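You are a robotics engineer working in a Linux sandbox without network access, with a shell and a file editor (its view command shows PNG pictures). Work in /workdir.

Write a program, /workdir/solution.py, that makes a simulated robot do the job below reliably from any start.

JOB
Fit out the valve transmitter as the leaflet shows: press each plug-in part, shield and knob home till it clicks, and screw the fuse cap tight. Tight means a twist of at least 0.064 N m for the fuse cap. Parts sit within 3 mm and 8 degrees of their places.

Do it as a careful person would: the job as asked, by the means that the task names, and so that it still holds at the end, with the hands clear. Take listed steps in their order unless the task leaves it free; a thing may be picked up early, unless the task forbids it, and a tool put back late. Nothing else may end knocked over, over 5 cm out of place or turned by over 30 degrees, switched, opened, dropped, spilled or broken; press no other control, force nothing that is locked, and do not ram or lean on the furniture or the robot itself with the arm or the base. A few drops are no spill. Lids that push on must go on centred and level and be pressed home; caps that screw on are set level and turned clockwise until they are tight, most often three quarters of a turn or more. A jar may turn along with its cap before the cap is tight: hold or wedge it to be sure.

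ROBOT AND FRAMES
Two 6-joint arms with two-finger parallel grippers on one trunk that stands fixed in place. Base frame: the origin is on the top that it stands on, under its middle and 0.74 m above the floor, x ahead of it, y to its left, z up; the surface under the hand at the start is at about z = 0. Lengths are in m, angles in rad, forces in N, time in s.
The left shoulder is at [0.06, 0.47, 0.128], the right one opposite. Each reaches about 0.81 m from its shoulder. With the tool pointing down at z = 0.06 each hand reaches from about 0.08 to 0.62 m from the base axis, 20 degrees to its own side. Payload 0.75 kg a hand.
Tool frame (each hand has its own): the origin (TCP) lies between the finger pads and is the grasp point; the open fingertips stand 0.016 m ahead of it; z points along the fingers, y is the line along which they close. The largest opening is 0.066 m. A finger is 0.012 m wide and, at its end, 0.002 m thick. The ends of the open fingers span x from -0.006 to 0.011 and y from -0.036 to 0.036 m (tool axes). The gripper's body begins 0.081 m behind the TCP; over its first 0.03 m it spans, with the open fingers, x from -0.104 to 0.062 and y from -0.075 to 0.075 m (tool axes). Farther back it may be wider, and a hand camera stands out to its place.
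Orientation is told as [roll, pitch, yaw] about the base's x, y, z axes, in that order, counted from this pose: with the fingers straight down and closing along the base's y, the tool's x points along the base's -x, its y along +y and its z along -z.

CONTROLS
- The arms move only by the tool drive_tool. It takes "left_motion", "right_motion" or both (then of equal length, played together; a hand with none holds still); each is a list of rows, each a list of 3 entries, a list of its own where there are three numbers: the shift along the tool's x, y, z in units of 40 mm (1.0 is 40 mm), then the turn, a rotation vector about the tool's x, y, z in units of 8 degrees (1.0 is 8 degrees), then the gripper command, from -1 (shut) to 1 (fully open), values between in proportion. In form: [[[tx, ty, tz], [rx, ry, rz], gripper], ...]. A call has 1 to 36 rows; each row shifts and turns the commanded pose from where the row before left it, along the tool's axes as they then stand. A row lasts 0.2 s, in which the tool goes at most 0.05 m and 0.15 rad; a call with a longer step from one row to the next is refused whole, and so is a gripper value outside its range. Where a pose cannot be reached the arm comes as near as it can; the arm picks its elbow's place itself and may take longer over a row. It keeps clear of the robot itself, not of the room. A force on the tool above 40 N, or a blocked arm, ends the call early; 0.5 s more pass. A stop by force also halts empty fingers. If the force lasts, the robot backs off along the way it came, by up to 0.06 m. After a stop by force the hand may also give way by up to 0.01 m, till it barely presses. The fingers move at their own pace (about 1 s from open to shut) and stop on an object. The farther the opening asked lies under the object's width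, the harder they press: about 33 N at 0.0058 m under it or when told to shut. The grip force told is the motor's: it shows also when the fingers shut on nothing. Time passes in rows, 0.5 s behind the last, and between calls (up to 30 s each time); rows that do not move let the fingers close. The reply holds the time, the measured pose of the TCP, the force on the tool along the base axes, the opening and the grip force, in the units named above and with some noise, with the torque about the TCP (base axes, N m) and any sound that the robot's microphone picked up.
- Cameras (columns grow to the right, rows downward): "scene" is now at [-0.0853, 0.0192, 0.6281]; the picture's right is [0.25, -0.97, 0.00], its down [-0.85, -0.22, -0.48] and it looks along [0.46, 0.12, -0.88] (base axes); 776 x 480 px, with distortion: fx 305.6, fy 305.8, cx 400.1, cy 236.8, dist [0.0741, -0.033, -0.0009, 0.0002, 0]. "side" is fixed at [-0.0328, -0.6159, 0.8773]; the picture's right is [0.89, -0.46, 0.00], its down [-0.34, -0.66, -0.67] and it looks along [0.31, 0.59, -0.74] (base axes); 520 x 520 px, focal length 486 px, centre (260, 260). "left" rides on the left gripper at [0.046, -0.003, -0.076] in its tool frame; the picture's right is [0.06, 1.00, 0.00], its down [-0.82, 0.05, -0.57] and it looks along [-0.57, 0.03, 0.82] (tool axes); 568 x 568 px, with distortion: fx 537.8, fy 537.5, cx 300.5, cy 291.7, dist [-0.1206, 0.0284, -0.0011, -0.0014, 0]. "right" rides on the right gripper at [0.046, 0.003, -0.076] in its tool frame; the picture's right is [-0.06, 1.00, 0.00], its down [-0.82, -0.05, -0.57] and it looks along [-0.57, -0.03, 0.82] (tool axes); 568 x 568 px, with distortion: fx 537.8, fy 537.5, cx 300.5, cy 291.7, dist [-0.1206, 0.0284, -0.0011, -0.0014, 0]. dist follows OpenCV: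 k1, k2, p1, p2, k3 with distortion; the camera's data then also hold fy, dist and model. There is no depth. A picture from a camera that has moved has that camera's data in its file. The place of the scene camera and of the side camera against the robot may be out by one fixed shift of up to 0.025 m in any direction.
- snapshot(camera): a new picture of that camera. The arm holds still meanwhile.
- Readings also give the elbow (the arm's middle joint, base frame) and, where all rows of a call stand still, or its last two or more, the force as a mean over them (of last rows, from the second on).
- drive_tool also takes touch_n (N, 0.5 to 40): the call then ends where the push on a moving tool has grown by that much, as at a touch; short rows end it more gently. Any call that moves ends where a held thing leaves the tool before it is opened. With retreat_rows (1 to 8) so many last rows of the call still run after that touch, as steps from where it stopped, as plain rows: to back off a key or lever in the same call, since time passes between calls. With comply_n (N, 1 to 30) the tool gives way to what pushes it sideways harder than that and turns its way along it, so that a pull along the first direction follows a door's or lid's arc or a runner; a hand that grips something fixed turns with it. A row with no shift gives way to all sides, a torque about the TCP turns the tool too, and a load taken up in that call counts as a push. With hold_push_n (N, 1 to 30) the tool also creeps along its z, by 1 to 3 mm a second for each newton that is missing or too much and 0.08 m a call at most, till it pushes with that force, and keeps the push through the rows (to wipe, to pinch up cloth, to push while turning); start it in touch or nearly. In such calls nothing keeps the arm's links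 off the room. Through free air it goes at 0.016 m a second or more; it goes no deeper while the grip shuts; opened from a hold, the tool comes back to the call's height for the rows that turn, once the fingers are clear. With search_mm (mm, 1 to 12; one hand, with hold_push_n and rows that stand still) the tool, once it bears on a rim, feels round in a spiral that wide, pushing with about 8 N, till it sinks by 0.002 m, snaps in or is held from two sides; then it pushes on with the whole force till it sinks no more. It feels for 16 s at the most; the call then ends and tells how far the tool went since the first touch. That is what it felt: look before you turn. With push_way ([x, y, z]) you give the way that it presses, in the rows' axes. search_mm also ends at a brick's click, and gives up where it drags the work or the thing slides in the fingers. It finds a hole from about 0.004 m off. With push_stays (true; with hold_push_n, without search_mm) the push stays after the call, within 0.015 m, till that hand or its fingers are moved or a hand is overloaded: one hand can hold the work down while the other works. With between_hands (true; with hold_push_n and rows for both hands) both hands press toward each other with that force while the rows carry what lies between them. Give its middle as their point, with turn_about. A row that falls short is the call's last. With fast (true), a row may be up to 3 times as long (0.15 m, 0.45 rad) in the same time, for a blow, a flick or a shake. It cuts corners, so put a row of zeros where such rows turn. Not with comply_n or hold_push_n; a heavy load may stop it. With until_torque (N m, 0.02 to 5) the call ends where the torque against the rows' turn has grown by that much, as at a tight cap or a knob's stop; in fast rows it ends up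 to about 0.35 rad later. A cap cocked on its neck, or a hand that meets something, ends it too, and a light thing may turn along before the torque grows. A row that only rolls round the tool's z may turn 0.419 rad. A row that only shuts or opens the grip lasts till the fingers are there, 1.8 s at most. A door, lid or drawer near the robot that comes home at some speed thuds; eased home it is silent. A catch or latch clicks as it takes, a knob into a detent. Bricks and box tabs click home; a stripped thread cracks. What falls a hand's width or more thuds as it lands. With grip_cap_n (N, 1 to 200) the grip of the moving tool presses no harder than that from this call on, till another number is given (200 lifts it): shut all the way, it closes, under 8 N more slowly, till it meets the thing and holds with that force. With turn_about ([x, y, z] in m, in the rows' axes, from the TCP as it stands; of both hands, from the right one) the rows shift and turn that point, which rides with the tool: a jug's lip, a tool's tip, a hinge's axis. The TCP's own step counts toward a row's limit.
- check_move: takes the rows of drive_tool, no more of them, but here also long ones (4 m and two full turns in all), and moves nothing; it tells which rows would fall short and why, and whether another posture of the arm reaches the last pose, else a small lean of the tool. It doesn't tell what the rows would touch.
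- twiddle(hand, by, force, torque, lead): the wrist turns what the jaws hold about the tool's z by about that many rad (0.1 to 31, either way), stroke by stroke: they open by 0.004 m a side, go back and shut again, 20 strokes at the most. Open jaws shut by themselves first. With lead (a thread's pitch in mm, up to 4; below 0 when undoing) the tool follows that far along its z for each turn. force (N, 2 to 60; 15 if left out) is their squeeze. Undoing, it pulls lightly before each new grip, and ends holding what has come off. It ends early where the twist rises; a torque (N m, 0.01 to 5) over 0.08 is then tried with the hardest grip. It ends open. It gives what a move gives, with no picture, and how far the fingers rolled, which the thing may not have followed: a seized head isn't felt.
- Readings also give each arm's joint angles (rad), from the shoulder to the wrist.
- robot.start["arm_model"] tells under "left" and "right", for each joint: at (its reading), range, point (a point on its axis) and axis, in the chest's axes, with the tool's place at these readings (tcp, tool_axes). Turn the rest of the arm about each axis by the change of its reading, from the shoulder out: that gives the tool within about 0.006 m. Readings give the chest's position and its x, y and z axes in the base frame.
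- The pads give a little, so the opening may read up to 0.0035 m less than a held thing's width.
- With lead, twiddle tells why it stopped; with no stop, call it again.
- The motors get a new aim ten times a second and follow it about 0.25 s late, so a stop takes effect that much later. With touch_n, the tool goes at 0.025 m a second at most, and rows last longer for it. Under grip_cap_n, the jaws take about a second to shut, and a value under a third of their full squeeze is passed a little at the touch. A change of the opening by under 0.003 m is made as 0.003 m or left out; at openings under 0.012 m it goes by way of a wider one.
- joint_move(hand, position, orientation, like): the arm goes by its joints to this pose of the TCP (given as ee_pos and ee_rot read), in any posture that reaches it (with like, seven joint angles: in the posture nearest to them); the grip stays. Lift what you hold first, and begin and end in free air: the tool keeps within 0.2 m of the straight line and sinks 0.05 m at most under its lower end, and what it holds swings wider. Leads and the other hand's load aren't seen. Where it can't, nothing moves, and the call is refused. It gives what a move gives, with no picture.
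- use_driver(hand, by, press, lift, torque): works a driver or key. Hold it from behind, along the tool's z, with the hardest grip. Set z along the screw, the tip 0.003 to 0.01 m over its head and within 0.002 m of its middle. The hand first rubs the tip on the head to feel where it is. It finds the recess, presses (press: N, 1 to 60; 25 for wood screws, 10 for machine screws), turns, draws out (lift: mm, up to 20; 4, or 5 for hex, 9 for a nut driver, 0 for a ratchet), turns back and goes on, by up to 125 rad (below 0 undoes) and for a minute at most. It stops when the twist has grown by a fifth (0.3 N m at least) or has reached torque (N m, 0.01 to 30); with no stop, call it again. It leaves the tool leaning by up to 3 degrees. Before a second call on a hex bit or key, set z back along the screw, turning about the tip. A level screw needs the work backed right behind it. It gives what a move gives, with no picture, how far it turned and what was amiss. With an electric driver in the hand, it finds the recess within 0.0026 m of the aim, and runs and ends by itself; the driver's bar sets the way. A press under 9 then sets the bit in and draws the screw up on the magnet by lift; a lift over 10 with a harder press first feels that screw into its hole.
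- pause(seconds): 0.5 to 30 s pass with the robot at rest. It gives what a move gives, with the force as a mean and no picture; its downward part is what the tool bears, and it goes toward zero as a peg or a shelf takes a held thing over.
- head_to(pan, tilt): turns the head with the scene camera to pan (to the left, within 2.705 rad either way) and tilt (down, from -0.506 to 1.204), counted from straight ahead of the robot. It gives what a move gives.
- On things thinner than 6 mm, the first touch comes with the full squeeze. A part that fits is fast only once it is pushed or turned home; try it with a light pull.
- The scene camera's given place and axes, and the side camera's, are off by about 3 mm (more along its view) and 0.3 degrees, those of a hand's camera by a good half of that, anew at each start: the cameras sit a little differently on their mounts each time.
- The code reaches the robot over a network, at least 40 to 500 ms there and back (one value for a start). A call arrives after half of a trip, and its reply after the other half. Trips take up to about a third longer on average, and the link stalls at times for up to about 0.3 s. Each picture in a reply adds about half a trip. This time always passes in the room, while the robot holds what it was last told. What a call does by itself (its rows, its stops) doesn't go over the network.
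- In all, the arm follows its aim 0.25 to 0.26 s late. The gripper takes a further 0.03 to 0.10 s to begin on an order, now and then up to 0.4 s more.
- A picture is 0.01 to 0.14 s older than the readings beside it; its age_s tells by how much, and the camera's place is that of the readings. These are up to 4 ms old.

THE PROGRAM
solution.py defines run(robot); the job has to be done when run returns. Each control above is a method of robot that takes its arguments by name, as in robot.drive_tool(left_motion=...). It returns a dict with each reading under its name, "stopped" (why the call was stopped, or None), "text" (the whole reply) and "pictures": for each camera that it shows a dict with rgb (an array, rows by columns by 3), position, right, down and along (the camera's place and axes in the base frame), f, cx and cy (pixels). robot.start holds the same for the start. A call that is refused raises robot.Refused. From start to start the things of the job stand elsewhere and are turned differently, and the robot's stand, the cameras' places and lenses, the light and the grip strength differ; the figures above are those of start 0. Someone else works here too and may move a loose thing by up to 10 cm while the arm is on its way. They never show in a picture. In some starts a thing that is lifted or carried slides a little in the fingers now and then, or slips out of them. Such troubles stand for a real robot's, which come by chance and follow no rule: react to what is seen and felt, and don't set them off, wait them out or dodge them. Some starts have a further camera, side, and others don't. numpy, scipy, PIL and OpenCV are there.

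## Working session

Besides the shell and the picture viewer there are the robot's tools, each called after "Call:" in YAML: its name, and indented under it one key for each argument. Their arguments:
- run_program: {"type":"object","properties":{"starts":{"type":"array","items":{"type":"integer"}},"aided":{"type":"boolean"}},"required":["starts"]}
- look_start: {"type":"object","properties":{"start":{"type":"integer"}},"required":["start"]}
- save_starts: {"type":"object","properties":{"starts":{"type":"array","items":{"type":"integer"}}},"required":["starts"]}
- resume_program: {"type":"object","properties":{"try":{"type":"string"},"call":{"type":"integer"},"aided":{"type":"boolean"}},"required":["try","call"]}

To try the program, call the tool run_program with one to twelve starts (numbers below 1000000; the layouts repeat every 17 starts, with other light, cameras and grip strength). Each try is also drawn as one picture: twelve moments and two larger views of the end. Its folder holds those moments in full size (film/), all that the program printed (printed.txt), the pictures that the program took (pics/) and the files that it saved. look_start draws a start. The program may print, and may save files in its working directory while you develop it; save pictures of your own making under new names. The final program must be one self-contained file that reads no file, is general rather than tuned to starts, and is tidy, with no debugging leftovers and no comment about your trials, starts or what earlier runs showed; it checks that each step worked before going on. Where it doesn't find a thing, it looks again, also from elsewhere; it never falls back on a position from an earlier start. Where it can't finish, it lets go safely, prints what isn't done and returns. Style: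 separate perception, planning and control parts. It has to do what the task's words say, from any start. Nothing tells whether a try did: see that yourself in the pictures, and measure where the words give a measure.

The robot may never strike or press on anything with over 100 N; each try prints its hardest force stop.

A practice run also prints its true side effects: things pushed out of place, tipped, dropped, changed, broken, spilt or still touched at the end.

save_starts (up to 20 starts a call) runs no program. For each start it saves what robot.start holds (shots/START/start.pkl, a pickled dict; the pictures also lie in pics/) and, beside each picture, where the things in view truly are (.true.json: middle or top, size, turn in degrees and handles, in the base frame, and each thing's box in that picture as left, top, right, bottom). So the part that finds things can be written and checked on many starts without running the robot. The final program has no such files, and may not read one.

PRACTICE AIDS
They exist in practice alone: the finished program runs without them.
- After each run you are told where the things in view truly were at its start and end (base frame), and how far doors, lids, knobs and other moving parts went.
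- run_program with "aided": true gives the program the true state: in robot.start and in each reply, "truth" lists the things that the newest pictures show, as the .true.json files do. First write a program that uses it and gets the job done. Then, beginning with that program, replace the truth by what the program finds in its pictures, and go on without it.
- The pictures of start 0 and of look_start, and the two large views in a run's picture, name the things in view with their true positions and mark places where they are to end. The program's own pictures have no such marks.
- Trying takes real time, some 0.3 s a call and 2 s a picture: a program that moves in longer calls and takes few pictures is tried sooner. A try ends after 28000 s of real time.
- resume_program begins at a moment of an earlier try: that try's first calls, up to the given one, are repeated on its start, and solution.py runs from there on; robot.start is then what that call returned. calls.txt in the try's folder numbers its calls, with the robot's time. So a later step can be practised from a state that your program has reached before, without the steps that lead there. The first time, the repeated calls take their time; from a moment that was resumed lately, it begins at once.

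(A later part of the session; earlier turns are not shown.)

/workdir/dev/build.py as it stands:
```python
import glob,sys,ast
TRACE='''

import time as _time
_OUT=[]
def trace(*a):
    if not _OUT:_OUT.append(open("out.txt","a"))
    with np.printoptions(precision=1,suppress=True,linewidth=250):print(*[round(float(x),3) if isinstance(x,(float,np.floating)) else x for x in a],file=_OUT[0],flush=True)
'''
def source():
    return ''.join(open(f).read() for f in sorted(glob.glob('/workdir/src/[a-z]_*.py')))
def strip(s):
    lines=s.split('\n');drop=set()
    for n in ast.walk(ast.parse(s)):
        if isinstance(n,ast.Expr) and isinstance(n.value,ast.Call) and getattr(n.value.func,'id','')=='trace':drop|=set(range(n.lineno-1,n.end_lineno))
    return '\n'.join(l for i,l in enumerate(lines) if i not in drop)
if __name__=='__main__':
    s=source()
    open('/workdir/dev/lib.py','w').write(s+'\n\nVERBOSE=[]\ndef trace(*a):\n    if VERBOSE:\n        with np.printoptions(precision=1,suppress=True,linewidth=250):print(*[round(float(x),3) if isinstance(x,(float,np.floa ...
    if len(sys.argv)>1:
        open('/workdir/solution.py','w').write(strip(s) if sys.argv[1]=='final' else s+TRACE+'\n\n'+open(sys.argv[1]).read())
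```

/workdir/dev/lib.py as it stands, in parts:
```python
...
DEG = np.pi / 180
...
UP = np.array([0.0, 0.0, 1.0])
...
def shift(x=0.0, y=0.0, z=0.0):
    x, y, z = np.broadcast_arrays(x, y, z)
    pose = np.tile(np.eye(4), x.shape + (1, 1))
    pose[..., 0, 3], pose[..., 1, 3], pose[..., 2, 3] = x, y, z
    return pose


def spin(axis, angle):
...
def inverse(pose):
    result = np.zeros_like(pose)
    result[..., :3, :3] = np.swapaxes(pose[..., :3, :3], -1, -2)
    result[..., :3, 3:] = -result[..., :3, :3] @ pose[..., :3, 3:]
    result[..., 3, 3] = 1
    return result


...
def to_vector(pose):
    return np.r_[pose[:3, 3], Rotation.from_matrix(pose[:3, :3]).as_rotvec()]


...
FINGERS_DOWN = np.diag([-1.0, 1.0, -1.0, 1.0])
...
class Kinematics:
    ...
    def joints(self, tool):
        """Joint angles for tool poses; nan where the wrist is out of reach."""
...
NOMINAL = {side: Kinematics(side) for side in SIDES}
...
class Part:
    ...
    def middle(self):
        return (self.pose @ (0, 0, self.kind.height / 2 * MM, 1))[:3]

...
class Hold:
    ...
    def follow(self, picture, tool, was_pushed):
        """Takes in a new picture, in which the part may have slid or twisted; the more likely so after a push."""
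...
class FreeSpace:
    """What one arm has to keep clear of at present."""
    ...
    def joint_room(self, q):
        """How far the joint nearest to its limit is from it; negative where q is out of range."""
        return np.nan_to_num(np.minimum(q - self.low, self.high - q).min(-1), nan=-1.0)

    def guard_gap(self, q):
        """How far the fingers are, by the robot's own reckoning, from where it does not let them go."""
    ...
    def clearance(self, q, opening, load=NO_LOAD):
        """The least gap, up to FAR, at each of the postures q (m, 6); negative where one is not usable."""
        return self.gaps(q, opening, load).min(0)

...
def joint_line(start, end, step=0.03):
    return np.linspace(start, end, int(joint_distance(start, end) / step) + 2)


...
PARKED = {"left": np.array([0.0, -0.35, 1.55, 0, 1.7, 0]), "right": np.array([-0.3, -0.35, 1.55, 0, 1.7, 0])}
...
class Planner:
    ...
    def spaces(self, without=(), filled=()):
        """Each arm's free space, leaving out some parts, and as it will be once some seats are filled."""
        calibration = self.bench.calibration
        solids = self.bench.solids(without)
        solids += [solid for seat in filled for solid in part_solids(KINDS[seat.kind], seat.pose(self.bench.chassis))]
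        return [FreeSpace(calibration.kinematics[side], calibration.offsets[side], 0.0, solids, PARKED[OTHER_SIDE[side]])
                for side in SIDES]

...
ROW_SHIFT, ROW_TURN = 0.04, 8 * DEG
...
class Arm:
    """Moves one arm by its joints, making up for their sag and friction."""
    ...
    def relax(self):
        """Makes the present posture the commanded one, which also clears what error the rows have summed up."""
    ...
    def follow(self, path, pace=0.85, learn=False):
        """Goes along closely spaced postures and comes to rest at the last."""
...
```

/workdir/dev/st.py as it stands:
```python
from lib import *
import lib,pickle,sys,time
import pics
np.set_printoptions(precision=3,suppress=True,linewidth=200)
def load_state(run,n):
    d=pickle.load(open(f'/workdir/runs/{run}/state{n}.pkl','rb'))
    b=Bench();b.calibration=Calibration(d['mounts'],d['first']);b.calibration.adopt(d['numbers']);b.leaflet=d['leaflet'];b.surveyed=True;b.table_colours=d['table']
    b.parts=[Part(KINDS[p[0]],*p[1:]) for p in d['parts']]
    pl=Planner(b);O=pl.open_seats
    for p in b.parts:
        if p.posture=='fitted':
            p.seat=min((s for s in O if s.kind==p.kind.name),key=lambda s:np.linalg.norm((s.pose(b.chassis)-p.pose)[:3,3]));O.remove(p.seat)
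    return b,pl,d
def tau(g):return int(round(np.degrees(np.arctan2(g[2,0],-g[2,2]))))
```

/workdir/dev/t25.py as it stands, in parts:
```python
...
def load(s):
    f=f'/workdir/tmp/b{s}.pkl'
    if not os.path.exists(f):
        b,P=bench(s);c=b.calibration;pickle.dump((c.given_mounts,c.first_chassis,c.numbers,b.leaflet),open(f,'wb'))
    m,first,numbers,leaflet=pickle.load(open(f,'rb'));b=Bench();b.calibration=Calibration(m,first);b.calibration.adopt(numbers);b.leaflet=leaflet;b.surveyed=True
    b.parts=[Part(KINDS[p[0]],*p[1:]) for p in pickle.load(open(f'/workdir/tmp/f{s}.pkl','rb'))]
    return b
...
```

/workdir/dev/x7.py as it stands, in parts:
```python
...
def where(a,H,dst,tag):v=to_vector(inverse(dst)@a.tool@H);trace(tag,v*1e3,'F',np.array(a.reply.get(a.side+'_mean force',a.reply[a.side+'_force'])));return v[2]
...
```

```bash
cd /workdir && cat src/f_vision.py src/i_detect.py
```

```text
# ======================================================================
# Perception: pictures, and fitting outlines to them
# ======================================================================

def camera_pose(data):
    axes = np.array([data["right"], data["down"], data["along"]]).T
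    return make_pose(Rotation.from_matrix(axes).as_matrix(), data["position"])


class Picture:
    """One picture with its lens; `pose` is the best estimate of where the camera was."""

    def __init__(self, data, side=None, read_q=None, opening=None):
        self.side, self.read_q, self.opening = side, read_q, opening
        self.rgb = np.asarray(data["rgb"])
        self.pose = camera_pose(data)
        self.lens = np.array([[data["f"], 0, data["cx"]], [0, data.get("fy", data["f"]), data["cy"]], [0, 0, 1]])
        self.distortion = np.array(data.get("dist", np.zeros(5)), float)
        self.size = np.array(self.rgb.shape[1::-1])
        self.blocked = np.zeros(self.rgb.shape[:2], bool)
        self.table = np.zeros(3)
        self._tones = None

    @property
    def tones(self):
        """The colours on a scale on which noise is alike in light and shade."""
        if self._tones is None:
            self._tones = cv2.GaussianBlur(16 * np.sqrt(self.rgb.astype(np.float32) + 6), (0, 0), 0.8)
        return self._tones

    def pixels(self, points):
        """Where points in the camera's frame show."""
        depth = np.maximum(points[..., Z], 1e-3)
        x, y = np.clip(points[..., X] / depth, -1.7, 1.7), np.clip(points[..., Y] / depth, -1.7, 1.7)
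        k1, k2, p1, p2, k3 = self.distortion
        r = x * x + y * y
        gain = 1 + r * (k1 + r * (k2 + r * k3))
        bent = np.stack([x * gain + 2 * p1 * x * y + p2 * (r + 2 * x * x),
                         y * gain + 2 * p2 * x * y + p1 * (r + 2 * y * y)], -1)
        return bent * np.diag(self.lens)[:2] + self.lens[:2, 2]

    def project(self, points):
        """Where points in the base frame show."""
        return self.pixels((points - self.pose[:3, 3]) @ self.pose[:3, :3])

    def sharpness(self, pose):
        """Pixels to the millimetre on a thing, within the range over which edge searches scale with it."""
        return np.clip(self.lens[0, 0] * MM / np.linalg.norm(pose[:3, 3] - self.pose[:3, 3]) / 1.6, 1, 2)

    def shows(self, pixels, border=3):
        """Which pixels are in the picture and not behind the fingers."""
        inside = ((pixels > border) & (pixels < self.size - 1 - border)).all(-1)
        index = np.clip(pixels, 0, self.size - 1).astype(int)
        return inside & ~self.blocked[index[..., 1], index[..., 0]]

    def block_fingers(self, mount, margin=1.2 * MM):
        mask = np.zeros(self.blocked.shape, np.uint8)
        for sign, pair in itertools.product((-1, 1), zip(FINGER, FINGER[1:])):
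            corners = np.array([(x, sign * (self.opening / 2 + y), z + margin) for z, least, most, thickness in pair
                                for x in (least - margin, most + margin) for y in (-margin / 2, thickness + margin)])
            seen = move_points(inverse(mount), corners)
            straight = seen[:, :2] / np.maximum(seen[:, 2:], 0.004)
            rim = cv2.convexHull(straight.astype(np.float32))[:, 0]
            rim = np.clip(np.linspace(rim, np.roll(rim, -1, 0), 8, axis=1).reshape(-1, 2), -0.8, 0.8)
            cv2.fillPoly(mask, [self.pixels(np.c_[rim, np.ones(len(rim))]).round().astype(np.int32)], 1)
        self.blocked = mask > 0


def screened(points, eye, screens, margin=0.5 * MM):
    """Which points are hidden from the eye by the screens, which are (outline, pose) pairs."""
    hidden = np.zeros(len(points), bool)
    for outline, pose in screens:
        into = inverse(pose)
        hidden |= outline.hides(move_points(into, points), into[:3, :3] @ eye + into[:3, 3], -margin)
    return hidden


def edge_samples(picture, outline, pose, screens=()):
    """The visible edge points of a thing: in its own frame, as pixels, and their direction there."""
    eye = inverse(pose) @ picture.pose[:, 3]
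    points, directions = outline.seen_from(eye[:3])
    world = move_points(pose, points)
    pixels = picture.project(world)
    shows = picture.shows(pixels) & ((world - picture.pose[:3, 3]) @ picture.pose[:3, Z] > 0.02)
    shows[shows] = ~screened(world[shows], picture.pose[:3, 3], screens)
    ahead = picture.project(move_points(pose, points[shows] + 1e-4 * directions[shows]))
    return points[shows], pixels[shows], unit(ahead - pixels[shows])


def sample_image(image, pixels):
    pixels = pixels.astype(np.float32)
    return cv2.remap(image, pixels[..., 0], pixels[..., 1], cv2.INTER_LINEAR, borderMode=cv2.BORDER_REPLICATE)


class EdgeMatch:
    """The edges in a picture that lie near those of an outline, and how they pull on its pose."""

    def __init__(self, picture, outline, pose, width, screens=()):
        points, pixels, tangents = edge_samples(picture, outline, pose, screens)
        self.width, self.count = width, len(points)
        if not self.count:
            return
        normals = np.c_[-tangents[:, 1], tangents[:, 0]]
        reach = int(3 * width + 2)
        across = pixels[:, None] + np.arange(-reach - 1, reach + 2)[:, None] * normals[:, None]
        profile = sum(sample_image(picture.tones, across + k * tangents[:, None]) for k in (-1.5, 0, 1.5)) / 3
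        slope = np.linalg.norm(profile[:, 2:] - profile[:, :-2], axis=2) / 3.46
        before, here, after = slope[:, :-2], slope[:, 1:-1], slope[:, 2:]
        peak = (here > before) & (here >= after) & (here > 1)
        nudge = 0.5 * (before - after) / np.minimum(before - 2 * here + after, -1e-6)
        self.offsets = np.arange(-reach + 1, reach) + np.where(peak, nudge, 0)
        self.strengths = np.where(peak, here / (here + 4), 0)
        view = inverse(picture.pose) @ pose
        seen = move_points(view, points)
        pull = np.c_[normals, -(normals * seen[:, :2]).sum(1) / seen[:, Z]] * picture.lens[0, 0] / seen[:, 2:]
        pull = pull @ view[:3, :3]
        self.jacobian = np.c_[pull, np.cross(points, pull)]

    def equations(self, change):
        """Information matrix and vector for a change of pose, and the share of edges that then agree."""
        misses = self.offsets - (self.jacobian @ change)[:, None]
        votes = self.strengths * np.exp(-0.5 * (misses / self.width) ** 2)
        total = votes.sum(1)
        trust = total / (total + 0.08)
        weighted = self.jacobian.T * trust / (2 * self.width) ** 2
        return weighted @ self.jacobian, weighted @ ((votes * self.offsets).sum(1) / (total + 1e-9)), trust.mean()


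@dataclass
class Fit:
    pose: np.ndarray
    agreement: float
    count: int
    information: np.ndarray


def fit_outline(picture, outline, guess, spread, widths=(3, 2, 1.5, 1, 0.8), screens=()):
    """Fits a thing's pose to one picture; spread is how far the guess may be off, in the thing's frame."""
    prior = np.diag(np.asarray(spread, float) ** -2)
    pose = guess
    for width in widths:
        match = EdgeMatch(picture, outline, pose, width, screens)
        if match.count < 8:
            return Fit(guess, 0.0, 0, np.zeros((6, 6)))
        drift, change = to_vector(inverse(guess) @ pose), np.zeros(6)
        for _ in range(5):
            matrix, vector, agreement = match.equations(change)
            change = np.linalg.solve(matrix + prior, vector - prior @ drift)
        pose = pose @ from_vector(change)
    return Fit(pose, agreement, match.count, matrix)


def oriented_edges(tones):
    """For each of eight directions, how much edge runs that way at each pixel."""
    gx, gy = cv2.Sobel(tones, -1, 1, 0) / 8, cv2.Sobel(tones, -1, 0, 1) / 8
    xx, xy, yy = (gx * gx).sum(2), (gx * gy).sum(2), (gy * gy).sum(2)
    maps = []
    for angle in np.arange(8) * np.pi / 8:
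        c, s = np.float32(np.cos(angle)), np.float32(np.sin(angle))
        across = np.maximum(c * c * yy - 2 * c * s * xy + s * s * xx, 0)
        edge = np.maximum(np.sqrt(across) - 1.5 * np.sqrt(np.maximum(xx + yy - across, 0)), 0)
        maps.append(cv2.GaussianBlur(edge / (edge + 8), (0, 0), 0.8))
    return np.array(maps)


def edge_maps(picture, scale):
    """The oriented edges of the shrunk picture."""
    tones = cv2.resize(picture.tones, None, fx=1 / scale, fy=1 / scale, interpolation=cv2.INTER_AREA)
    blocked = cv2.resize(picture.blocked.astype(np.uint8), tones.shape[1::-1]) > 0
    return np.where(blocked, np.float32(0.15), oriented_edges(tones))


def direction_bins(tangents):
    return np.round(np.arctan2(tangents[..., 1], tangents[..., 0]) / np.pi * 8).astype(int) % 8


def search_outline(picture, outline, guesses, reach):
    """Slides the outline over the picture, up to reach pixels from each guess; gives the best pose."""
    half = reach // 2
    maps = np.pad(edge_maps(picture, 2), ((0, 0), (half, half), (half, half)), constant_values=0.15)
    best = (-1, None)
    for guess in guesses:
        points, pixels, tangents = edge_samples(picture, outline, guess)
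        if len(points) < 20:
            continue
        cells = np.round(pixels / 2 - 0.25).astype(int)
        score = sum(maps[k, y:y + 2 * half + 1, x:x + 2 * half + 1]
                    for (x, y), k in zip(cells, direction_bins(tangents))) / len(points)
        if score.max() > best[0]:
            slide = 2 * (np.array(np.unravel_index(score.argmax(), score.shape))[::-1] - half)
            best = (score.max(), (guess, points, pixels + slide))
    if best[1] is None:
        return guesses[0]
    guess, points, pixels = best[1]
    seen = move_points(inverse(picture.pose) @ guess, points)
    _, turn, move = cv2.solvePnP(seen, pixels, picture.lens, picture.distortion, np.zeros(3), np.zeros(3), True)
    return picture.pose @ from_vector(np.r_[move.ravel(), turn.ravel()]) @ inverse(picture.pose) @ guess


# ======================================================================
# Perception: measuring a part
# ======================================================================

VIEW_SLACK = np.array([0.0004] * 3 + [0.002] * 3)
LEAST_EVIDENCE = 0.3
# How far a part may be from where it was last seen: shifts and turns in the base frame.
ON_TABLE = (0.003, 0.003, 0.0008, 0.008, 0.008, 0.04)
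IN_RACK = (0.002, 0.002, 0.0008, 0.1, 0.1, 0.06)
# How well the kinds with faint edges match as a rule.
USUAL_MATCH = {"coil": 0.56, "output valve": 0.54, "cooler": 0.56, "small valve": 0.44, "fuse": 0.45}


def pose_prior(kind, pose, frame, spread):
    """What is known of a part's pose, in its own frame, if it may be off by a spread in another frame."""
    carry = adjoint(inverse(frame) @ pose)
    return carry.T @ np.diag(np.asarray(spread, float) ** -2) @ carry + np.diag([0] * 5 + [1e8 * kind.is_round])


def resting_prior(part, reach=0.004, turn=0.1):
    return pose_prior(part.kind, part.pose, shift(*part.middle), (reach, reach, 0.0008, 0.008, 0.008, turn))


def fit_views(pictures, outline, guess, prior, widths, screens=(), slack=VIEW_SLACK):
    """Fits one pose to several pictures, each of which may be a little off; gives it and how each picture sees it."""
    own_prior = np.diag(slack ** -2)
    pose, errors = guess, np.zeros((len(pictures), 6))

    def as_seen():
        return [p.pose @ from_vector(error) @ inverse(p.pose) @ pose for p, error in zip(pictures, errors)]

    for width in widths:
        views = []
        for index, (picture, seen) in enumerate(zip(pictures, as_seen())):
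            match = EdgeMatch(picture, outline, seen, width * picture.sharpness(seen), screens)
            if match.count >= 8:
                views.append((index, match, adjoint(inverse(seen) @ picture.pose)))
        drift, change, steps = to_vector(inverse(guess) @ pose), np.zeros(6), np.zeros_like(errors)
        for _ in range(3):
            matrix, vector, solvers = prior.copy(), -prior @ drift, []
            for index, match, carry in views:
                information, pull, _ = match.equations(change + carry @ steps[index])
                own = np.linalg.inv(carry.T @ information @ carry + own_prior)
                own_pull, link = carry.T @ pull - own_prior @ errors[index], information @ carry
                matrix += information - link @ own @ link.T
                vector += pull - link @ own @ own_pull
                solvers.append((index, own, own_pull, link))
            change = np.linalg.solve(matrix, vector)
            for index, own, own_pull, link in solvers:
                steps[index] = own @ (own_pull - link.T @ change)
        pose, errors = pose @ from_vector(change), errors + steps
    return pose, as_seen()


def edge_evidence(picture, outline, pose, screens=()):
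    """For each edge point in sight, how clearly the picture has a like edge there, from 0 to 1; and its direction."""
    _, pixels, tangents = edge_samples(picture, outline, pose, screens)
    if not len(pixels):
        return np.zeros(0), np.zeros(0, int)
    normals = np.c_[-tangents[:, 1], tangents[:, 0]]
    grid = np.stack(np.meshgrid(np.arange(-2, 3), (-1.5, 0, 1.5)), -1).reshape(-1, 2)
    patches = sample_image(picture.tones, pixels[:, None] + grid[:, :1] * normals[:, None] + grid[:, 1:] * tangents[:, None])
    patches = patches.reshape(-1, 3, 5, 3)
    across = np.linalg.norm((patches[:, :, 2:] - patches[:, :, :-2]).mean(1), axis=2).max(1) / 2
    along = np.linalg.norm((patches[:, 2, 1:4] - patches[:, 0, 1:4]).mean(1), axis=1) / 3
    edge = np.maximum(across - 2 * along - 0.4, 0)
    return edge / (edge + 2.5), direction_bins(tangents)


def mean_evidence(picture, outline, pose, screens=()):
    return np.r_[edge_evidence(picture, outline, pose, screens)[0], np.zeros(15)].mean()


def colour_features(rgb):
    red, green, blue = np.moveaxis(np.log(rgb.astype(np.float32) + 4), -1, 0)
    return np.stack([red - green, blue - green, (red + green + blue) / 3], -1)


def colour_match(features, colour):
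    return np.exp(-0.25 * (((features - np.float32(colour[0])) / np.float32(colour[1])) ** 2).sum(-1))


def seen_colours(picture, kind, pose, screens):
    """The colour, against the table's, of each coloured stretch of a part; nan where it is out of sight."""
    eye = (inverse(pose) @ picture.pose[:, 3])[:3]
    colours = np.full((len(kind.colours), 3), np.nan)
    for row, (bottom, top, _) in zip(colours, kind.colours):
        grid = np.meshgrid(*[np.linspace(-0.45, 0.45, 3) * half for half in kind.half], np.linspace(bottom, top, 4))
        points = np.stack(grid, -1).reshape(-1, 3) * MM
        if abs(pose[Z, Z]) < 0.7:
            points[:, :2] += 0.6 * unit(eye[:2]) * kind.half * MM
        world = move_points(pose, points)
        pixels = picture.project(world)
        shows = picture.shows(pixels) & ~screened(world, picture.pose[:3, 3], screens)
        if shows.mean() > 0.6:
            row[:] = np.median(colour_features(sample_image(picture.rgb, pixels[None, shows])[0]), 0) - picture.table
    return colours


def best_pictures(pictures, point, screens, count):
    """The pictures that show a point best."""
    showing = [p for p in pictures if p.shows(p.project(point), 25) and (inverse(p.pose) @ np.r_[point, 1])[Z] > 0.03
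               and not screened(point[None], p.pose[:3, 3], screens)[0]]
    return sorted(showing, key=lambda p: np.linalg.norm(p.pose[:3, 3] - point))[:count]


def outline_match(kind, pictures, poses, screens):
    """How well a part's edges are borne out, with those of every direction in every picture having their say."""
    found = [edge_evidence(picture, kind.outline, pose, screens) for picture, pose in zip(pictures, poses)]
    groups = [evidence[ways // 2 == way] for evidence, ways in found for way in range(4) if (ways // 2 == way).sum() >= 3]
    if not groups:
        return 0.0
    counts = np.array([len(group) for group in groups])
    level = np.exp(np.average(np.log([group.mean() + 0.03 for group in groups]), weights=np.sqrt(counts)))
    return level * counts.sum() / (counts.sum() + 30)


def likeness(kind, pictures, poses, screens):
    """How well a part matches the pictures, each with its own pose of the part; about 1 for a part in plain view."""
    colours = [seen_colours(picture, kind, pose, screens) for picture, pose in zip(pictures, poses)]
    matches = []
    for index, (_, _, colour) in enumerate(kind.colours):
        found = [row[index] for row in colours if not np.isnan(row[index, 0])]
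        matches.append(colour_match(np.median(found, 0), colour) if found else 0.4)
    return float(outline_match(kind, pictures, poses, screens) * np.mean(matches) ** 0.5 / USUAL_MATCH.get(kind.name, 0.62))


def appraise(part, pictures, screens, widths=(2.5, 1.6, 1)):
    """Refines the pose of a part on the table, and scores how well it matches."""
    pictures = best_pictures(pictures, part.middle, screens, 5)
    part.pose, seen = fit_views(pictures, part.kind.outline, part.pose, resting_prior(part), widths, screens)
    part.score = likeness(part.kind, pictures, seen, screens)
    return part


def slid_to(part, pose):
    """Where a part comes by sliding and turning on the table, as near to a pose as that goes."""
    middle = shift(*part.middle)
    change = to_vector(inverse(middle) @ pose @ inverse(part.pose) @ middle)
    return middle @ shift(*change[:2]) @ spin(Z, change[5]) @ inverse(middle) @ part.pose


def slid_guesses(picture, part, screens, reach=0.012, count=3):
    """The likeliest poses of a part that may have slid and turned on the table."""
    maps, middle = edge_maps(picture, 3), shift(*part.middle)
    steps = np.arange(-reach, reach + 1e-6, 0.001)
    slides = np.stack(np.meshgrid(steps, steps, 0), -1).reshape(-1, 3)
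    guesses = []
    for turn in [0] if part.kind.is_round and part.is_upright else np.arange(-32, 33, 4) * DEG:
        guess = middle @ spin(Z, turn) @ inverse(middle) @ part.pose
        points, _, tangents = edge_samples(picture, part.kind.outline, guess, screens)
        pixels = picture.project(move_points(guess, points) + slides[:, None])
        cells = (np.clip(pixels, 0, picture.size - 3) / 3).astype(int)
        found = np.where(picture.shows(pixels), maps[direction_bins(tangents), cells[..., 1], cells[..., 0]], 0.15)
        scores = found.sum(1) / (len(points) + 20)
        guesses.append((scores.max(), shift(*slides[scores.argmax()]) @ guess))
    return [guess for _, guess in sorted(guesses, key=lambda pair: -pair[0])[:count]]


def track(picture, part, screens):
    """Measures a part near where it is expected, unless it has clearly slid; gives its pose and edge evidence."""
    kind, middle, results = part.kind, shift(*part.middle), []
    for index, guess in enumerate([part.pose] + slid_guesses(picture, part, screens)):
        prior = pose_prior(kind, guess, middle, IN_RACK if part.posture == "racked" else ON_TABLE)
        widths = (2, 1.4, 1) if index else (4, 3, 2, 1.4, 1)
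        seen = fit_views([picture], kind.outline, guess, prior, widths, screens)[1][0]
        evidence = mean_evidence(picture, kind.outline, seen, screens)
        results.append((evidence - 0.06 * bool(index), seen, evidence))
    trace("   track", np.array([r[2] for r in results]) * 100, [to_vector(inverse(middle) @ r[1] @ inverse(part.pose) @ middle)[[0, 1, 5]] * (1e3, 1e3, 57) for r in results])
    return max(results, key=lambda result: result[0])[1:]


def relocate(part, pictures, screens):
    """A part as it best matches close pictures, in which it may be some way from where it was thought to be."""
    guesses = [part.pose] + [slid_to(part, track(picture, part, screens)[0]) for picture in pictures]
    return max((appraise(replace(part, pose=guess), pictures, screens) for guess in guesses), key=lambda seen: seen.score)


# ======================================================================
# Perception: finding parts on the table
# ======================================================================

CELL = 0.0015
LEAST_SCORE, SURE_SCORE = 0.45, 0.72
LEVELS = np.array([0, 5, 10, 15, 20, 30, 38]) * MM


class TopView:
    """Edges and colours of many pictures, laid together on level planes over a patch of the table."""

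    def __init__(self, pictures, low, high, screens, is_open):
        self.low = np.array(low)
        self.x, self.y = np.meshgrid(*[np.arange(a, b, CELL) for a, b in zip(low, high)])
        self.is_open = is_open(np.stack([self.x, self.y, np.full_like(self.x, 0.005)], -1))
        edges = np.zeros((len(LEVELS), 8) + self.x.shape, np.float32)
        colours = np.zeros((len(LEVELS),) + self.x.shape + (3,), np.float32)
        weights = np.full((len(LEVELS),) + self.x.shape, 1e-3, np.float32)
        for picture in pictures:
            for level, height in enumerate(LEVELS):
                window, pixels, weight = self.coverage(picture, height, screens)
                if window is not None:
                    edges[level][(slice(None),) + window] += weight * oriented_edges(sample_image(picture.tones, pixels))
                    features = colour_features(sample_image(picture.rgb, pixels)) - picture.table
                    colours[level][window] += weight[..., None] * features
                    weights[level][window] += weight
        self.edges = edges / (weights[:, None] + 0.25)
        self.colours = colours / weights[..., None]

    def coverage(self, picture, height, screens):
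        """The cells that a picture shows at a height: their window, their pixels and how well they are seen."""
        coarse = np.stack(np.broadcast_arrays(self.x[::4, ::4], self.y[::4, ::4], height), -1)
        eye = picture.pose[:3, 3]
        steep = unit(eye - coarse)[..., Z]
        shows = picture.shows(picture.project(coarse)) & (steep > 0.6) & ((coarse - eye) @ picture.pose[:3, Z] > 0.03)
        shows[shows] = ~screened(coarse[shows], eye, screens)
        if not shows.any():
            return None, None, None
        rows, columns = np.nonzero(shows)
        window = np.s_[4 * rows.min():4 * rows.max() + 1, 4 * columns.min():4 * columns.max() + 1]
        pixels = picture.project(np.stack(np.broadcast_arrays(self.x[window], self.y[window], height), -1))
        weight = np.kron(shows * steep ** 4, np.ones((4, 4)))[window] * picture.shows(pixels)
        return window, pixels, cv2.erode(weight.astype(np.float32), np.ones((3, 3)))

    def summed(self, maps, offsets):
        """For each cell, the mean of what the maps hold at the offsets from it."""
        total = np.zeros(self.x.shape, np.float32)
        rows, columns = total.shape
        for image, (dx, dy) in zip(maps, np.round(offsets / CELL).astype(int)):
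            total[max(-dy, 0):rows - max(dy, 0), max(-dx, 0):columns - max(dx, 0)] += \
                image[max(dy, 0):rows + min(dy, 0), max(dx, 0):columns + min(dx, 0)]
        return total / len(offsets)

    def scores(self, kind, pose, tints):
        """How much each cell looks like the middle of a part in this pose."""
        points, directions = kind.outline.seen_from((inverse(pose) @ (0, 0, 5, 1))[:3])
        points, directions = move_points(pose, points), directions @ pose[:3, :3].T
        kept = np.flatnonzero(np.abs(directions[:, Z]) < 0.8)
        kept = kept[::max(len(kept) // 45, 1)]
        levels, ways = np.abs(points[kept, Z:] - LEVELS).argmin(1), direction_bins(directions[kept, :2])
        edge = self.summed([self.edges[level, way] for level, way in zip(levels, ways)], points[kept, :2])
        spots = [(tint, (pose @ (0, 0, z * MM, 1))[:2]) for tint, (bottom, top, _) in zip(tints, kind.colours)
                 for z in np.linspace(bottom, top, 3)]
        tint = self.summed([image for image, _ in spots], np.array([offset for _, offset in spots]))
        return edge * np.sqrt(tint + 0.05)

    def candidates(self, kind, posture, count):
        """The likeliest places of a kind of part in a posture."""
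        rest = resting_pose(kind, posture)
        upright = abs(rest[Z, Z]) > 0.7
        level = np.abs((kind.height if upright else 2 * rest[Z, 3] / MM - 2) * MM - LEVELS).argmin()
        tints = [cv2.blur(colour_match(self.colours[level], colour), (3, 3)) for _, _, colour in kind.colours]
        turns = [0.0] if upright and kind.is_round else np.arange(0, 360, 6 if kind.height > 55 else 10) * DEG
        best, best_turn = np.zeros(self.x.shape, np.float32), np.zeros(self.x.shape)
        for turn in turns:
            scores = self.scores(kind, spin(Z, turn) @ rest, tints) * self.is_open
            best_turn[scores > best] = turn
            best = np.maximum(best, scores)
        found = []
        for _ in range(count):
            cell = np.unravel_index(best.argmax(), best.shape)
            pose = shift(self.x[cell], self.y[cell]) @ spin(Z, best_turn[cell]) @ rest
            found.append(Part(kind, pose, posture, float(best[cell])))
            best[np.hypot(self.x - self.x[cell], self.y - self.y[cell]) < 0.012] = 0
        return found

    def leave_out(self, part):
        points = np.stack([self.x, self.y, np.full_like(self.x, part.middle[Z])], -1)
        self.is_open &= part.solids()[0].distance(points) > 0.003


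def marks_evidence(pictures, kind, pose, screens):
    """The summed evidence for a part's one-ended details, and the number of points that it rests on."""
    prior = pose_prior(kind, pose, pose, [0.001] * 3 + [0.01] * 3)
    seen = fit_views(pictures, kind.outline, pose, prior, (1.2, 0.8), screens)[1]
    evidence = np.concatenate([edge_evidence(p, kind.marks, view, screens)[0] for p, view in zip(pictures, seen)])
    return evidence.sum(), len(evidence)


def way_round_merit(part, pictures, screens):
    """A part's score, raised by the one-ended details that are seen and lowered by those that should be but are not."""
    near = best_pictures(pictures, part.middle, screens, 5)
    if part.kind.marks is None or not near:
        return part.score / 2 - 0.1 * (part.posture == "upside down")
    total, count = marks_evidence(near, part.kind, part.pose, screens)
    return part.score / 2 + (total - 0.14 * count) / (count + 10)


def turned_round(part):
    """The part end for end, about the middle of its body and, if it lies, about that of its whole length."""
    kind, upright = part.kind, part.is_upright
    posture = {"standing": "upside down", "upside down": "standing"}.get(part.posture, part.posture)
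    turn = spin(X if upright else int(np.abs(part.pose[Z, :2]).argmax()), np.pi)
    return [Part(kind, part.pose @ shift(z=length * MM) @ turn, posture)
            for length in {kind.height, kind.height - kind.pins * (not upright)}]


def right_way_round(part, pictures, screens):
    """Of a part and the same part turned end for end, the one that matches better, and by how much."""
    given = appraise(Part(part.kind, part.pose, part.posture), pictures, screens)
    turned = max((appraise(other, pictures, screens) for other in turned_round(part)), key=lambda other: other.score)
    lead = way_round_merit(given, pictures, screens) - way_round_merit(turned, pictures, screens)
    trace("   way round", part.kind.name, lead, given.score, turned.score)
    return given if lead > 0 else turned, lead


def find_parts(view, pictures, bench, any_posture):
    """Looks for the parts that are lacking on the bench, the biggest first."""
    found, known, lacking, screens = [], bench.parts, bench.lacking(), bench.screens()
    for part in known:
        view.leave_out(part)
    for kind in sorted((KINDS[name] for name in lacking), key=lambda k: -k.bulk):
        postures = postures_of(kind) if any_posture else postures_of(kind)[:1]
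        candidates = [appraise(candidate, pictures, screens) for posture in postures
                      for candidate in view.candidates(kind, posture, lacking[kind.name] + (6 if kind.bulk < 1500 else 2))]
        chosen, phantoms = [], [phantom for phantom in bench.phantoms if phantom.kind is kind]
        for part in sorted(candidates, key=lambda candidate: 0.1 * (candidate.posture != postures[0]) - candidate.score):
            clashes = any(part.overlaps(other) for other in known + found + chosen)
            clashes |= any(np.linalg.norm(part.middle - phantom.middle) < 0.005 for phantom in phantoms)
            if part.score > LEAST_SCORE and not clashes and len(chosen) < lacking[kind.name]:
                if part.posture != "standing" or kind.lies:
                    part, lead = right_way_round(part, pictures, screens)
                    part.certainty = min(abs(lead), 0.9) * (kind.name != "shield")
                chosen.append(part)
                view.leave_out(part)
        found += chosen
    return found
```

```bash
cd /workdir && awk '/^STEP 4/{p=1}p' runs/037_start39/out.txt | cut -c1-260 | head -44
```

```text
STEP 4 cooler #241 clicks 0
DRAG cooler left [-25.9 -10.7   0. ] [[  0.4  80.  -60.    4.7]
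 [ 83.1  33.1  44.7  34.6]
 [ 55.7 -50.  -66.3   1.8]]
   STOPPED out of reach
travel left 3 out of reach [ -3.1   3.3 -14.4  -0.6  -0.8 -16.4]
travel left 2 None [ -2.9   3.  -13.9  -0.6  -3.  -17. ]
   STOPPED out of reach
   settle [  2.2  -4.9  19.7  -2.9 -14.1   9.6] [ -2.  -72.3 -26.2   6.   78.7 -46.7]
   STOPPED out of reach
   settle [  2.3  -5.4  18.5  -8.  -16.5   8.2] [ -3.2 -71.  -25.2   5.6  71.4 -43.8]
   settle [-0.3  0.5 -0.  -0.4  1.   0.7] [ 0.7 -1.   2.3 -0.9 -0.7  1.3]
   nudge [-0.7  1.3  0.  -0.9  1.1 -0.1] [ 0.1  0.1 -0.8]
   nudge [-25.9  -9.6   0.3   0.6   2.3  -1. ] [ 0.  -1.7 -0.5]
travel left 3 None [ 0.1 -0.   2.   1.4  0.7 -2.8]
travel left 2 None [ 0.4 -2.7  1.7 -0.2  0.7  1.8]
   track [41.6 41.5] [array([-2.3,  3.3,  0. ]), array([-2.3,  3.3, -0. ])]
   track [39.9 39.7] [array([-2.3,  3.3,  0. ]), array([-2.3,  3.3, -0. ])]
   examine cooler 0.676 2
DRAG cooler left [-10.7 -25.9   0. ] [[ -8.7  68.7 -72.1  -0.6]
 [ 74.3  52.7  41.2  33.6]
 [ 66.3 -50.  -55.7   3.3]]
   STOPPED out of reach
travel left 3 out of reach [  -0.6  -50.1  -58.9    0.9   81.4 -234.4]
   STOPPED out of reach
travel left 2 out of reach [  -0.7  -47.   -52.8    1.1   72.4 -210.5]
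   STOPPED out of reach
travel left 2 out of reach [  -0.4  -47.4  -52.3    0.9   71.5 -199.7]
TROUBLE the left arm does not get through
DRAG cooler left [-10.7 -25.9   0. ] [[ -8.7  68.7 -72.1  -0.6]
 [ 74.3  52.7  41.2  33.6]
 [ 66.3 -50.  -55.7   3.3]]
   STOPPED out of reach
travel left 2 out of reach [   0.1  -45.8  -50.2    1.7   67.9 -181.7]
   STOPPED out of reach
travel left 2 out of reach [  -1.5  -46.5  -49.1    1.1   63.6 -168.7]
   STOPPED out of reach
travel left 2 out of reach [  -0.3  -47.3  -42.9    1.    56.7 -150.8]
TROUBLE the left arm does not get through
DRAG cooler left [-10.7 -25.9   0. ] [[ -8.7  68.7 -72.1  -0.6]
 [ 74.3  52.7  41.2  33.6]
 [ 66.3 -50.  -55.7   3.3]]
   STOPPED out of reach
travel left 2 out of reach [   0.7  -49.1  -41.5    0.6   53.6 -140.7]
```

```bash
cd /workdir && cat dev/x13.py; ls runs/036*; cat dev/t46.py | head -60; grep -m3 -i "reach" runs/037_start39/*.txt | cut -c1-300
```

```text
import pickle
def run(robot):
    side='left';arm=Arm(robot,side);K=NOMINAL[side];rng=np.random.default_rng(0)
    arm.relax()
    q0=np.array([-0.29,-0.05,2.0,0,1.3,0]);arm.follow(joint_line(arm.q,q0));arm.relax()
    out=[];n=0
    while len(out)<900:
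        r=rng.uniform(0.10,0.19);b=rng.uniform(-1.6,0.3);z=rng.uniform(0.008,0.10)
        T=shift(0.06+r*np.cos(b),0.47+r*np.sin(b),z)@spin(Z,rng.uniform(-np.pi,np.pi))@spin(Y,rng.uniform(-1.1,1.1))@spin(X,rng.normal()*0.15)@FINGERS_DOWN
        q=K.joints(T)
        if np.isnan(q).any() or (q<JOINT_RANGE[side][0]+.03).any() or (q>JOINT_RANGE[side][1]-.03).any():continue
        op=rng.choice([0.02,0.042,0.066])
        c,rad=arm_balls(K,q,op)[2];g=min((s.distance(c)-rad).min() for s in base_solids(side)[4:])
        if g<-0.012 or g>0.02:continue
        step=to_vector(inverse(arm.aim)@T)
        R=robot.check_move(left_motion=[[(step[:3]/ROW_SHIFT).tolist(),(step[3:]/ROW_TURN).tolist(),float(2*op/0.066-1)]])
        out.append((q,op,g,R['text']))
        if n<3:print(list(R),R['text'][:600]);n+=1
    pickle.dump(out,open('q.pkl','wb'))
calls.txt
film
film.png
out.txt
pics
printed.txt
q.pkl
solution.py
from lib import *
import pickle
from scipy.optimize import minimize
np.set_printoptions(precision=1,suppress=True,linewidth=200)
D=[d for d in pickle.load(open('/workdir/runs/036_start31/q.pkl','rb')) if 'joint' not in d[3] and 'another posture' not in d[3]]
K=NOMINAL['left'];Q=np.array([d[0] for d in D]);ok=np.array([d[3].startswith('every') for d in D])
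for mode in ('full','own'):
    A=[arm_balls(K,q,0.066 if mode=='full' else d[1])[2] for q,d in zip(Q,D)];c=(np.array([a[0] for a in A])-(.06,.47,0))*1e3;r=A[0][1]*1e3
    w=np.einsum('nij,nkj->nki',spin(Z,-Q[:,0])[:,:3,:3],c);n=len(GRIPPER_BALLS)
    def box(P,a,b,zc,h):return np.linalg.norm(np.maximum(np.abs(P-(0,0,zc))-np.abs((a,b,h)),0),axis=-1)
    def gap(p):
        rr=r+np.where(np.arange(len(r))<n,p[10],0)
        return (np.minimum(box(c,*p[:4])-p[4],box(w,*p[5:9])-p[9])-rr).min(1)
    p0=np.array([50,50,45,10,58, 40,40,130,30,45,-3.])
    f=lambda p:np.logaddexp(0,-np.where(ok,1,-1)*gap(p)/1.0).sum()+((p-p0)**2).sum()/1500
    R=minimize(f,p0,method='BFGS',options=dict(maxiter=100,eps=.05));g=gap(R.x);print(mode,round(R.fun,1),R.x,((g>0)!=ok).sum(),np.sort(g[~ok])[-8:],np.sort(g[ok])[:8])
runs/037_start39/out.txt:   STOPPED out of reach
runs/037_start39/out.txt:travel left 3 out of reach [ -3.1   3.3 -14.4  -0.6  -0.8 -16.4]
runs/037_start39/out.txt:   STOPPED out of reach
```

```bash
cd /workdir/dev && export OMP_NUM_THREADS=1 OPENBLAS_NUM_THREADS=1 && cat > t50.py <<'EOF'
from st import *
b,pl,d=load_state(sys.argv[1],4)
part=min(b.parts,key=lambda p:np.linalg.norm(p.middle[:2]-(.02,.346)));print(part.middle)
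before,after=pl.spaces()[0],pl.spaces([part])[0];rng=np.random.default_rng(0)
def make(way,P,aside):
    h,gap,turn,roll,tilt,side=P.T
    w=spin(Z,np.arctan2(way[1],way[0])+side)[:,:3,0]
    spots=part.middle*(1,1,0)-w*(0.0129+gap[:,None])+h[:,None]*UP
    R=spin(Z,turn)@spin(X,roll)@spin(Y,tilt)@FINGERS_DOWN
    return shift(*spots.T)@R@shift(np.where(tilt>0,0.006,-0.011)*0-0.0025,aside*0.034,-0.016)
def ev(T,run,op):
    g=np.full(len(T),1.0);G=np.full(len(T),1.0)
    for sp,step in ((before,0*run),(after,run),(before,0.03*UP)):
        q=sp.kinematics.joints(shift(*step)@T);room=sp.joint_room(q)
        c=sp.clearance(q,op);ok=room>0
        G[ok]=np.minimum(G[ok],sp.guard_gap(q[ok]))
        g=np.minimum(g,np.where(ok,np.minimum(c,room/12),-0.05+room/12))
    return np.minimum(np.where(g<0.002,g,0.002+(g-0.002)*.1)*3,G),g,G
for a in range(180,361,15):
  run=0.02*spin(Z,a*DEG)[:3,0];out=[]
  for aside in (0,1,-1):
    lo,hi=np.array([0.004,0.002,-np.pi,-.7,-1.1,-.3]),np.array([0.014,0.008,np.pi,.7,1.1,.3])
    P=rng.uniform(lo,hi,(6000,6))
    for s in (.15,.08,.04,.02,0):
        T=make(run,P,aside);m,g,G=ev(T,run,abs(aside)*.066);i=np.argsort(-m)[:20]
        if s:P=np.clip(np.repeat(P[i],40,0)+rng.normal(size=(800,6))*(hi-lo)*s*(1,1,.3,1,1,1),lo,hi)
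    out.append((round(g[i[0]]*1e3,1),round(G[i[0]]*1e3,1),(P[i[0]]*(1e3,1e3,57,57,57,57)).round().astype(int).tolist()))
  print(a,*[f'{o[0]} {o[1]} {o[2]}' for o in out],sep=' | ',flush=True)
EOF
python t50.py 037_start39
```

```text
[0.018 0.345 0.009]
180 | 7.1 16.2 [13, 8, -68, -40, 37, -11] | 7.9 23.6 [14, 8, 124, 40, -57, -17] | 7.8 9.0 [14, 8, -49, -39, 45, 6]
195 | 6.9 15.6 [14, 8, -77, -40, 35, -17] | 7.8 17.0 [13, 8, 127, 39, -57, -14] | 7.7 12.6 [13, 8, -51, -35, 44, -11]
210 | 5.5 10.0 [11, 8, 110, 35, -44, -17] | 6.6 9.2 [13, 7, 133, 23, -55, -5] | 7.7 8.2 [14, 8, -48, -37, 49, -14]
225 | 3.2 6.7 [10, 7, -73, -29, 38, -17] | 6.1 7.3 [13, 7, 136, 22, -58, -13] | 7.0 7.6 [13, 8, -48, -20, 45, -17]
240 | 0.9 2.9 [10, 7, -72, -31, 43, -17] | 4.2 6.8 [14, 7, 146, -3, -56, -17] | 3.9 6.5 [10, 5, -42, -10, 46, -17]
255 | -1.0 -1.0 [9, 8, -72, -37, 42, -17] | 2.5 5.7 [9, 4, 142, 0, -55, -14] | 2.1 6.1 [12, 3, -32, 3, 46, -17]
270 | -2.7 -2.7 [14, 7, -85, -31, 35, -15] | 1.5 4.7 [13, 4, 144, -4, -51, -17] | 1.0 3.5 [8, 4, -36, -1, 45, -11]
285 | -3.9 -3.7 [14, 8, -75, -28, 37, 4] | 1.0 2.9 [14, 4, 149, -5, -55, -17] | 0.9 1.9 [8, 6, -38, 0, 45, -15]
300 | -4.2 -4.1 [14, 5, -102, -40, 18, -8] | -0.6 -0.2 [12, 6, 153, -5, -53, -12] | -0.8 -0.7 [8, 8, -43, -11, 47, -17]
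315 | -2.9 -2.8 [14, 5, -117, -39, 4, 16] | -1.7 -1.7 [12, 7, 156, -5, -58, -17] | -2.4 -1.7 [14, 6, -31, 0, 41, -17]
330 | -3.2 7.6 [14, 7, -72, -29, 31, 14] | -2.9 -0.8 [14, 7, 164, -10, -42, -14] | -3.4 -2.1 [14, 8, -29, -4, 45, -13]
345 | -1.6 17.9 [14, 7, -81, -32, 26, 16] | -3.8 7.7 [14, 7, 176, -10, -34, 15] | -2.6 7.8 [14, 8, -42, -18, 37, 16]
360 | -0.1 15.8 [14, 8, -70, -27, 31, 16] | -2.1 22.1 [14, 7, 127, 25, -48, 17] | -0.6 19.7 [14, 8, -70, -35, 27, 16]
```

```bash
cd /workdir/dev && python -c "
import pickle,re,collections
D=pickle.load(open('/workdir/runs/036_start31/q.pkl','rb'))
C=collections.Counter(re.sub(r'-?[\d.]+','#',d[3])[:420] for d in D)
for k,v in C.most_common(8):print(v,k)
print([d[3] for d in D if 'short' in d[3]][3])
"
```

```text
496 every row is in reach
214 left hand would fall short: row # (row #: the arm would meet the robot's body; short by # m and # rad; no clear posture reaches the last pose from here; it does with the tool turned by [#, #, #] rad about the base axes)
153 left hand would fall short: row # (row #: the arm would meet the robot's body; short by # m and # rad; no clear posture reaches the last pose from here)
19 left hand would fall short: row # (row #: joint # at its end (# is at the shoulder); short by # m and # rad; another posture of the arm reaches the last pose)
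10 left hand would fall short: row # (row #: joint # at its end (# is at the shoulder); short by # m and # rad; no clear posture reaches the last pose from here; it does with the tool turned by [#, #, #] rad about the base axes)
7 left hand would fall short: row # (row #: the arm would meet the robot's body; short by # m and # rad; another posture of the arm reaches the last pose)
1 left hand would fall short: row # (row #: joint # at its end (# is at the shoulder); short by # m and # rad; no clear posture reaches the last pose from here)
left hand would fall short: row 1 (row 1: the arm would meet the robot's body; short by 0.016 m and 0.07 rad; no clear posture reaches the last pose from here)
```

```bash
cd /workdir && cat > dev/x14.py <<'EOF'
import pickle
def run(robot):
    side='left';arm=Arm(robot,side);K=NOMINAL[side];rng=np.random.default_rng(int(abs(robot.start['left_ee_pos'][0])*1e4))
    arm.relax()
    q0=np.array([-0.6,-0.05,2.0,0,1.3,0]);arm.follow(joint_line(arm.q,q0));arm.relax()
    sp=FreeSpace(K,np.zeros(6),0.0,[],PARKED['right']);out=[]
    while len(out)<1100:
        n=4000;r=rng.uniform(0.10,0.20,n);b=rng.uniform(-2.1,0.3,n);z=rng.uniform(0.008,0.09,n)
        T=shift(0.06+r*np.cos(b),0.47+r*np.sin(b),z)@spin(Z,rng.uniform(-np.pi,np.pi,n))@spin(X,rng.uniform(-.7,.7,n))@spin(Y,rng.uniform(-1.1,1.1,n))@FINGERS_DOWN
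        Q=K.joints(T);ok=(sp.joint_room(Q)>0.03)&(np.abs(Q[:,5])<2.6);T,Q=T[ok],Q[ok]
        G=sp.guard_gap(Q);gg=sp.guard_gap;sp.guard_gap=lambda q:np.full(len(q),.04);C=sp.clearance(Q,0.02);del sp.guard_gap
        pick=(C>-0.003)&(G>-0.007)&((G<0.009)|(C<0.006)&(rng.random(len(C))<.15))
        for t,q,g,c in zip(T[pick],Q[pick],G[pick],C[pick]):
            step=to_vector(inverse(arm.aim)@t)
            R=robot.check_move(left_motion=[[(step[:3]/ROW_SHIFT).tolist(),(step[3:]/ROW_TURN).tolist(),1.0]])
            out.append((q,c,g,R['text']))
            if len(out)>=1100:break
    pickle.dump(out,open('q.pkl','wb'))
EOF
python dev/build.py dev/x14.py
```

```text
(no output)
```

Call:
run_program:
  starts: [39,48]
  aided: true

```text
start 39: the program ran to its end; ended at 211 s after 1103 calls; force stops 0; side effects: none; picture: runs/038_start39/film.png
truly, at the start (base frame, m): anode cooler middle [0.131, 0.15, 0.009], turned -34.0 degrees; anode cooler middle [0.02, 0.346, 0.009], turned -140.0 degrees; cartridge fuse middle [0.432, -0.273, 0.019], turned -145.0 degrees; output valve middle [0.14, 0.211, 0.019], turned 82.0 degrees; output valve middle [0.235, 0.477, 0.018], turned -127.0 degrees; tank coil middle [0.564, 0.348, 0.015], turned 7.0 degrees; antenna relay middle [0.435, 0.085, 0.014], turned -169.0 degrees; small valve middle [0.41, -0.321, 0.01], turned 101.0 degrees; valve shield middle [0.381, -0.21, 0.016], turned -71.0 degrees; small valve middle [0.327, -0.353, 0.01], turned -175.0 degrees; valve shield middle [0.27, -0.343, 0.016], turned -101.0 degrees; small valve middle [0.279, -0.442, 0.01], turned -85.0 degrees; valve shield middle [0.392, -0.414, 0.016], turned -6.0 degrees; red crystal middle [0.136,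 -0.349, 0.005], turned -173.0 degrees; yellow crystal middle [0.151, -0.214, 0.005], turned -137.0 degrees; blue crystal middle [0.343, -0.272, 0.005], turned -104.0 degrees
truly, at the end (base frame, m): anode cooler middle [0.131, 0.15, 0.009], turned -34.0 degrees; anode cooler middle [0.02, 0.346, 0.009], turned -140.0 degrees; cartridge fuse middle [0.432, -0.273, 0.019], turned -145.0 degrees; output valve middle [0.14, 0.211, 0.019], turned 82.0 degrees; output valve middle [0.235, 0.477, 0.018], turned -127.0 degrees; tank coil middle [0.564, 0.348, 0.015], turned 7.0 degrees; antenna relay middle [0.435, 0.085, 0.014], turned -169.0 degrees; small valve middle [0.41, -0.321, 0.01], turned 101.0 degrees; valve shield middle [0.381, -0.21, 0.016], turned -71.0 degrees; small valve middle [0.327, -0.353, 0.01], turned -175.0 degrees; valve shield middle [0.27, -0.343, 0.016], turned -101.0 degrees; small valve middle [0.279, -0.442, 0.01], turned -85.0 degrees; valve shield middle [0.392, -0.414, 0.016], turned -6.0 degrees; red crystal middle [0.136, -0.349, 0.005], turned -173.0 degrees; yellow crystal middle [0.151, -0.214, 0.005], turned -137.0 degrees; blue crystal middle [0.343, -0.272, 0.005], turned -104.0 degrees

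start 48: the program ran to its end; ended at 273 s after 1103 calls; force stops 0; side effects: none; picture: runs/038_start48/film.png
truly, at the start (base frame, m): anode cooler middle [0.431, 0.145, 0.009], turned -90.0 degrees; anode cooler middle [0.177, 0.433, 0.009], turned -83.0 degrees; cartridge fuse middle [0.379, -0.247, 0.019], turned -33.0 degrees; output valve middle [0.438, 0.372, 0.018], turned 3.0 degrees; output valve middle [0.294, 0.496, 0.018], turned -132.0 degrees; tank coil middle [0.509, 0.259, 0.015], turned -136.0 degrees; antenna relay middle [0.127, 0.203, 0.014], turned 170.0 degrees; small valve middle [0.449, 0.001, 0.01], turned -56.0 degrees; valve shield middle [0.391, -0.483, 0.016], turned -152.0 degrees; small valve middle [0.084, -0.07, 0.01], turned 27.0 degrees; valve shield middle [0.445, -0.078, 0.016], turned 85.0 degrees; small valve middle [0.495, -0.366, 0.01], turned -175.0 degrees; valve shield middle [0.411, -0.394, 0.016], turned 124.0 degrees; red crystal middle [0.237, -0.437, 0.005], turned -72.0 degrees; yellow crystal middle [0.309, -0.387, 0.005], turned 127.0 degrees; blue crystal middle [0.247, -0.39, 0.005], turned -106.0 degrees
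truly, at the end (base frame, m): anode cooler middle [0.431, 0.145, 0.009], turned -90.0 degrees; anode cooler middle [0.177, 0.433, 0.009], turned -83.0 degrees; cartridge fuse middle [0.379, -0.247, 0.019], turned -33.0 degrees; output valve middle [0.438, 0.372, 0.018], turned 3.0 degrees; output valve middle [0.294, 0.496, 0.018], turned -132.0 degrees; tank coil middle [0.509, 0.259, 0.015], turned -136.0 degrees; antenna relay middle [0.127, 0.203, 0.014], turned 170.0 degrees; small valve middle [0.449, 0.001, 0.01], turned -56.0 degrees; valve shield middle [0.391, -0.483, 0.016], turned -152.0 degrees; small valve middle [0.084, -0.07, 0.01], turned 27.0 degrees; valve shield middle [0.445, -0.078, 0.016], turned 85.0 degrees; small valve middle [0.495, -0.366, 0.01], turned -175.0 degrees; valve shield middle [0.411, -0.394, 0.016], turned 124.0 degrees; red crystal middle [0.237, -0.437, 0.005], turned -72.0 degrees; yellow crystal middle [0.309, -0.387, 0.005], turned 127.0 degrees; blue crystal middle [0.247, -0.39, 0.005], turned -106.0 degrees
```

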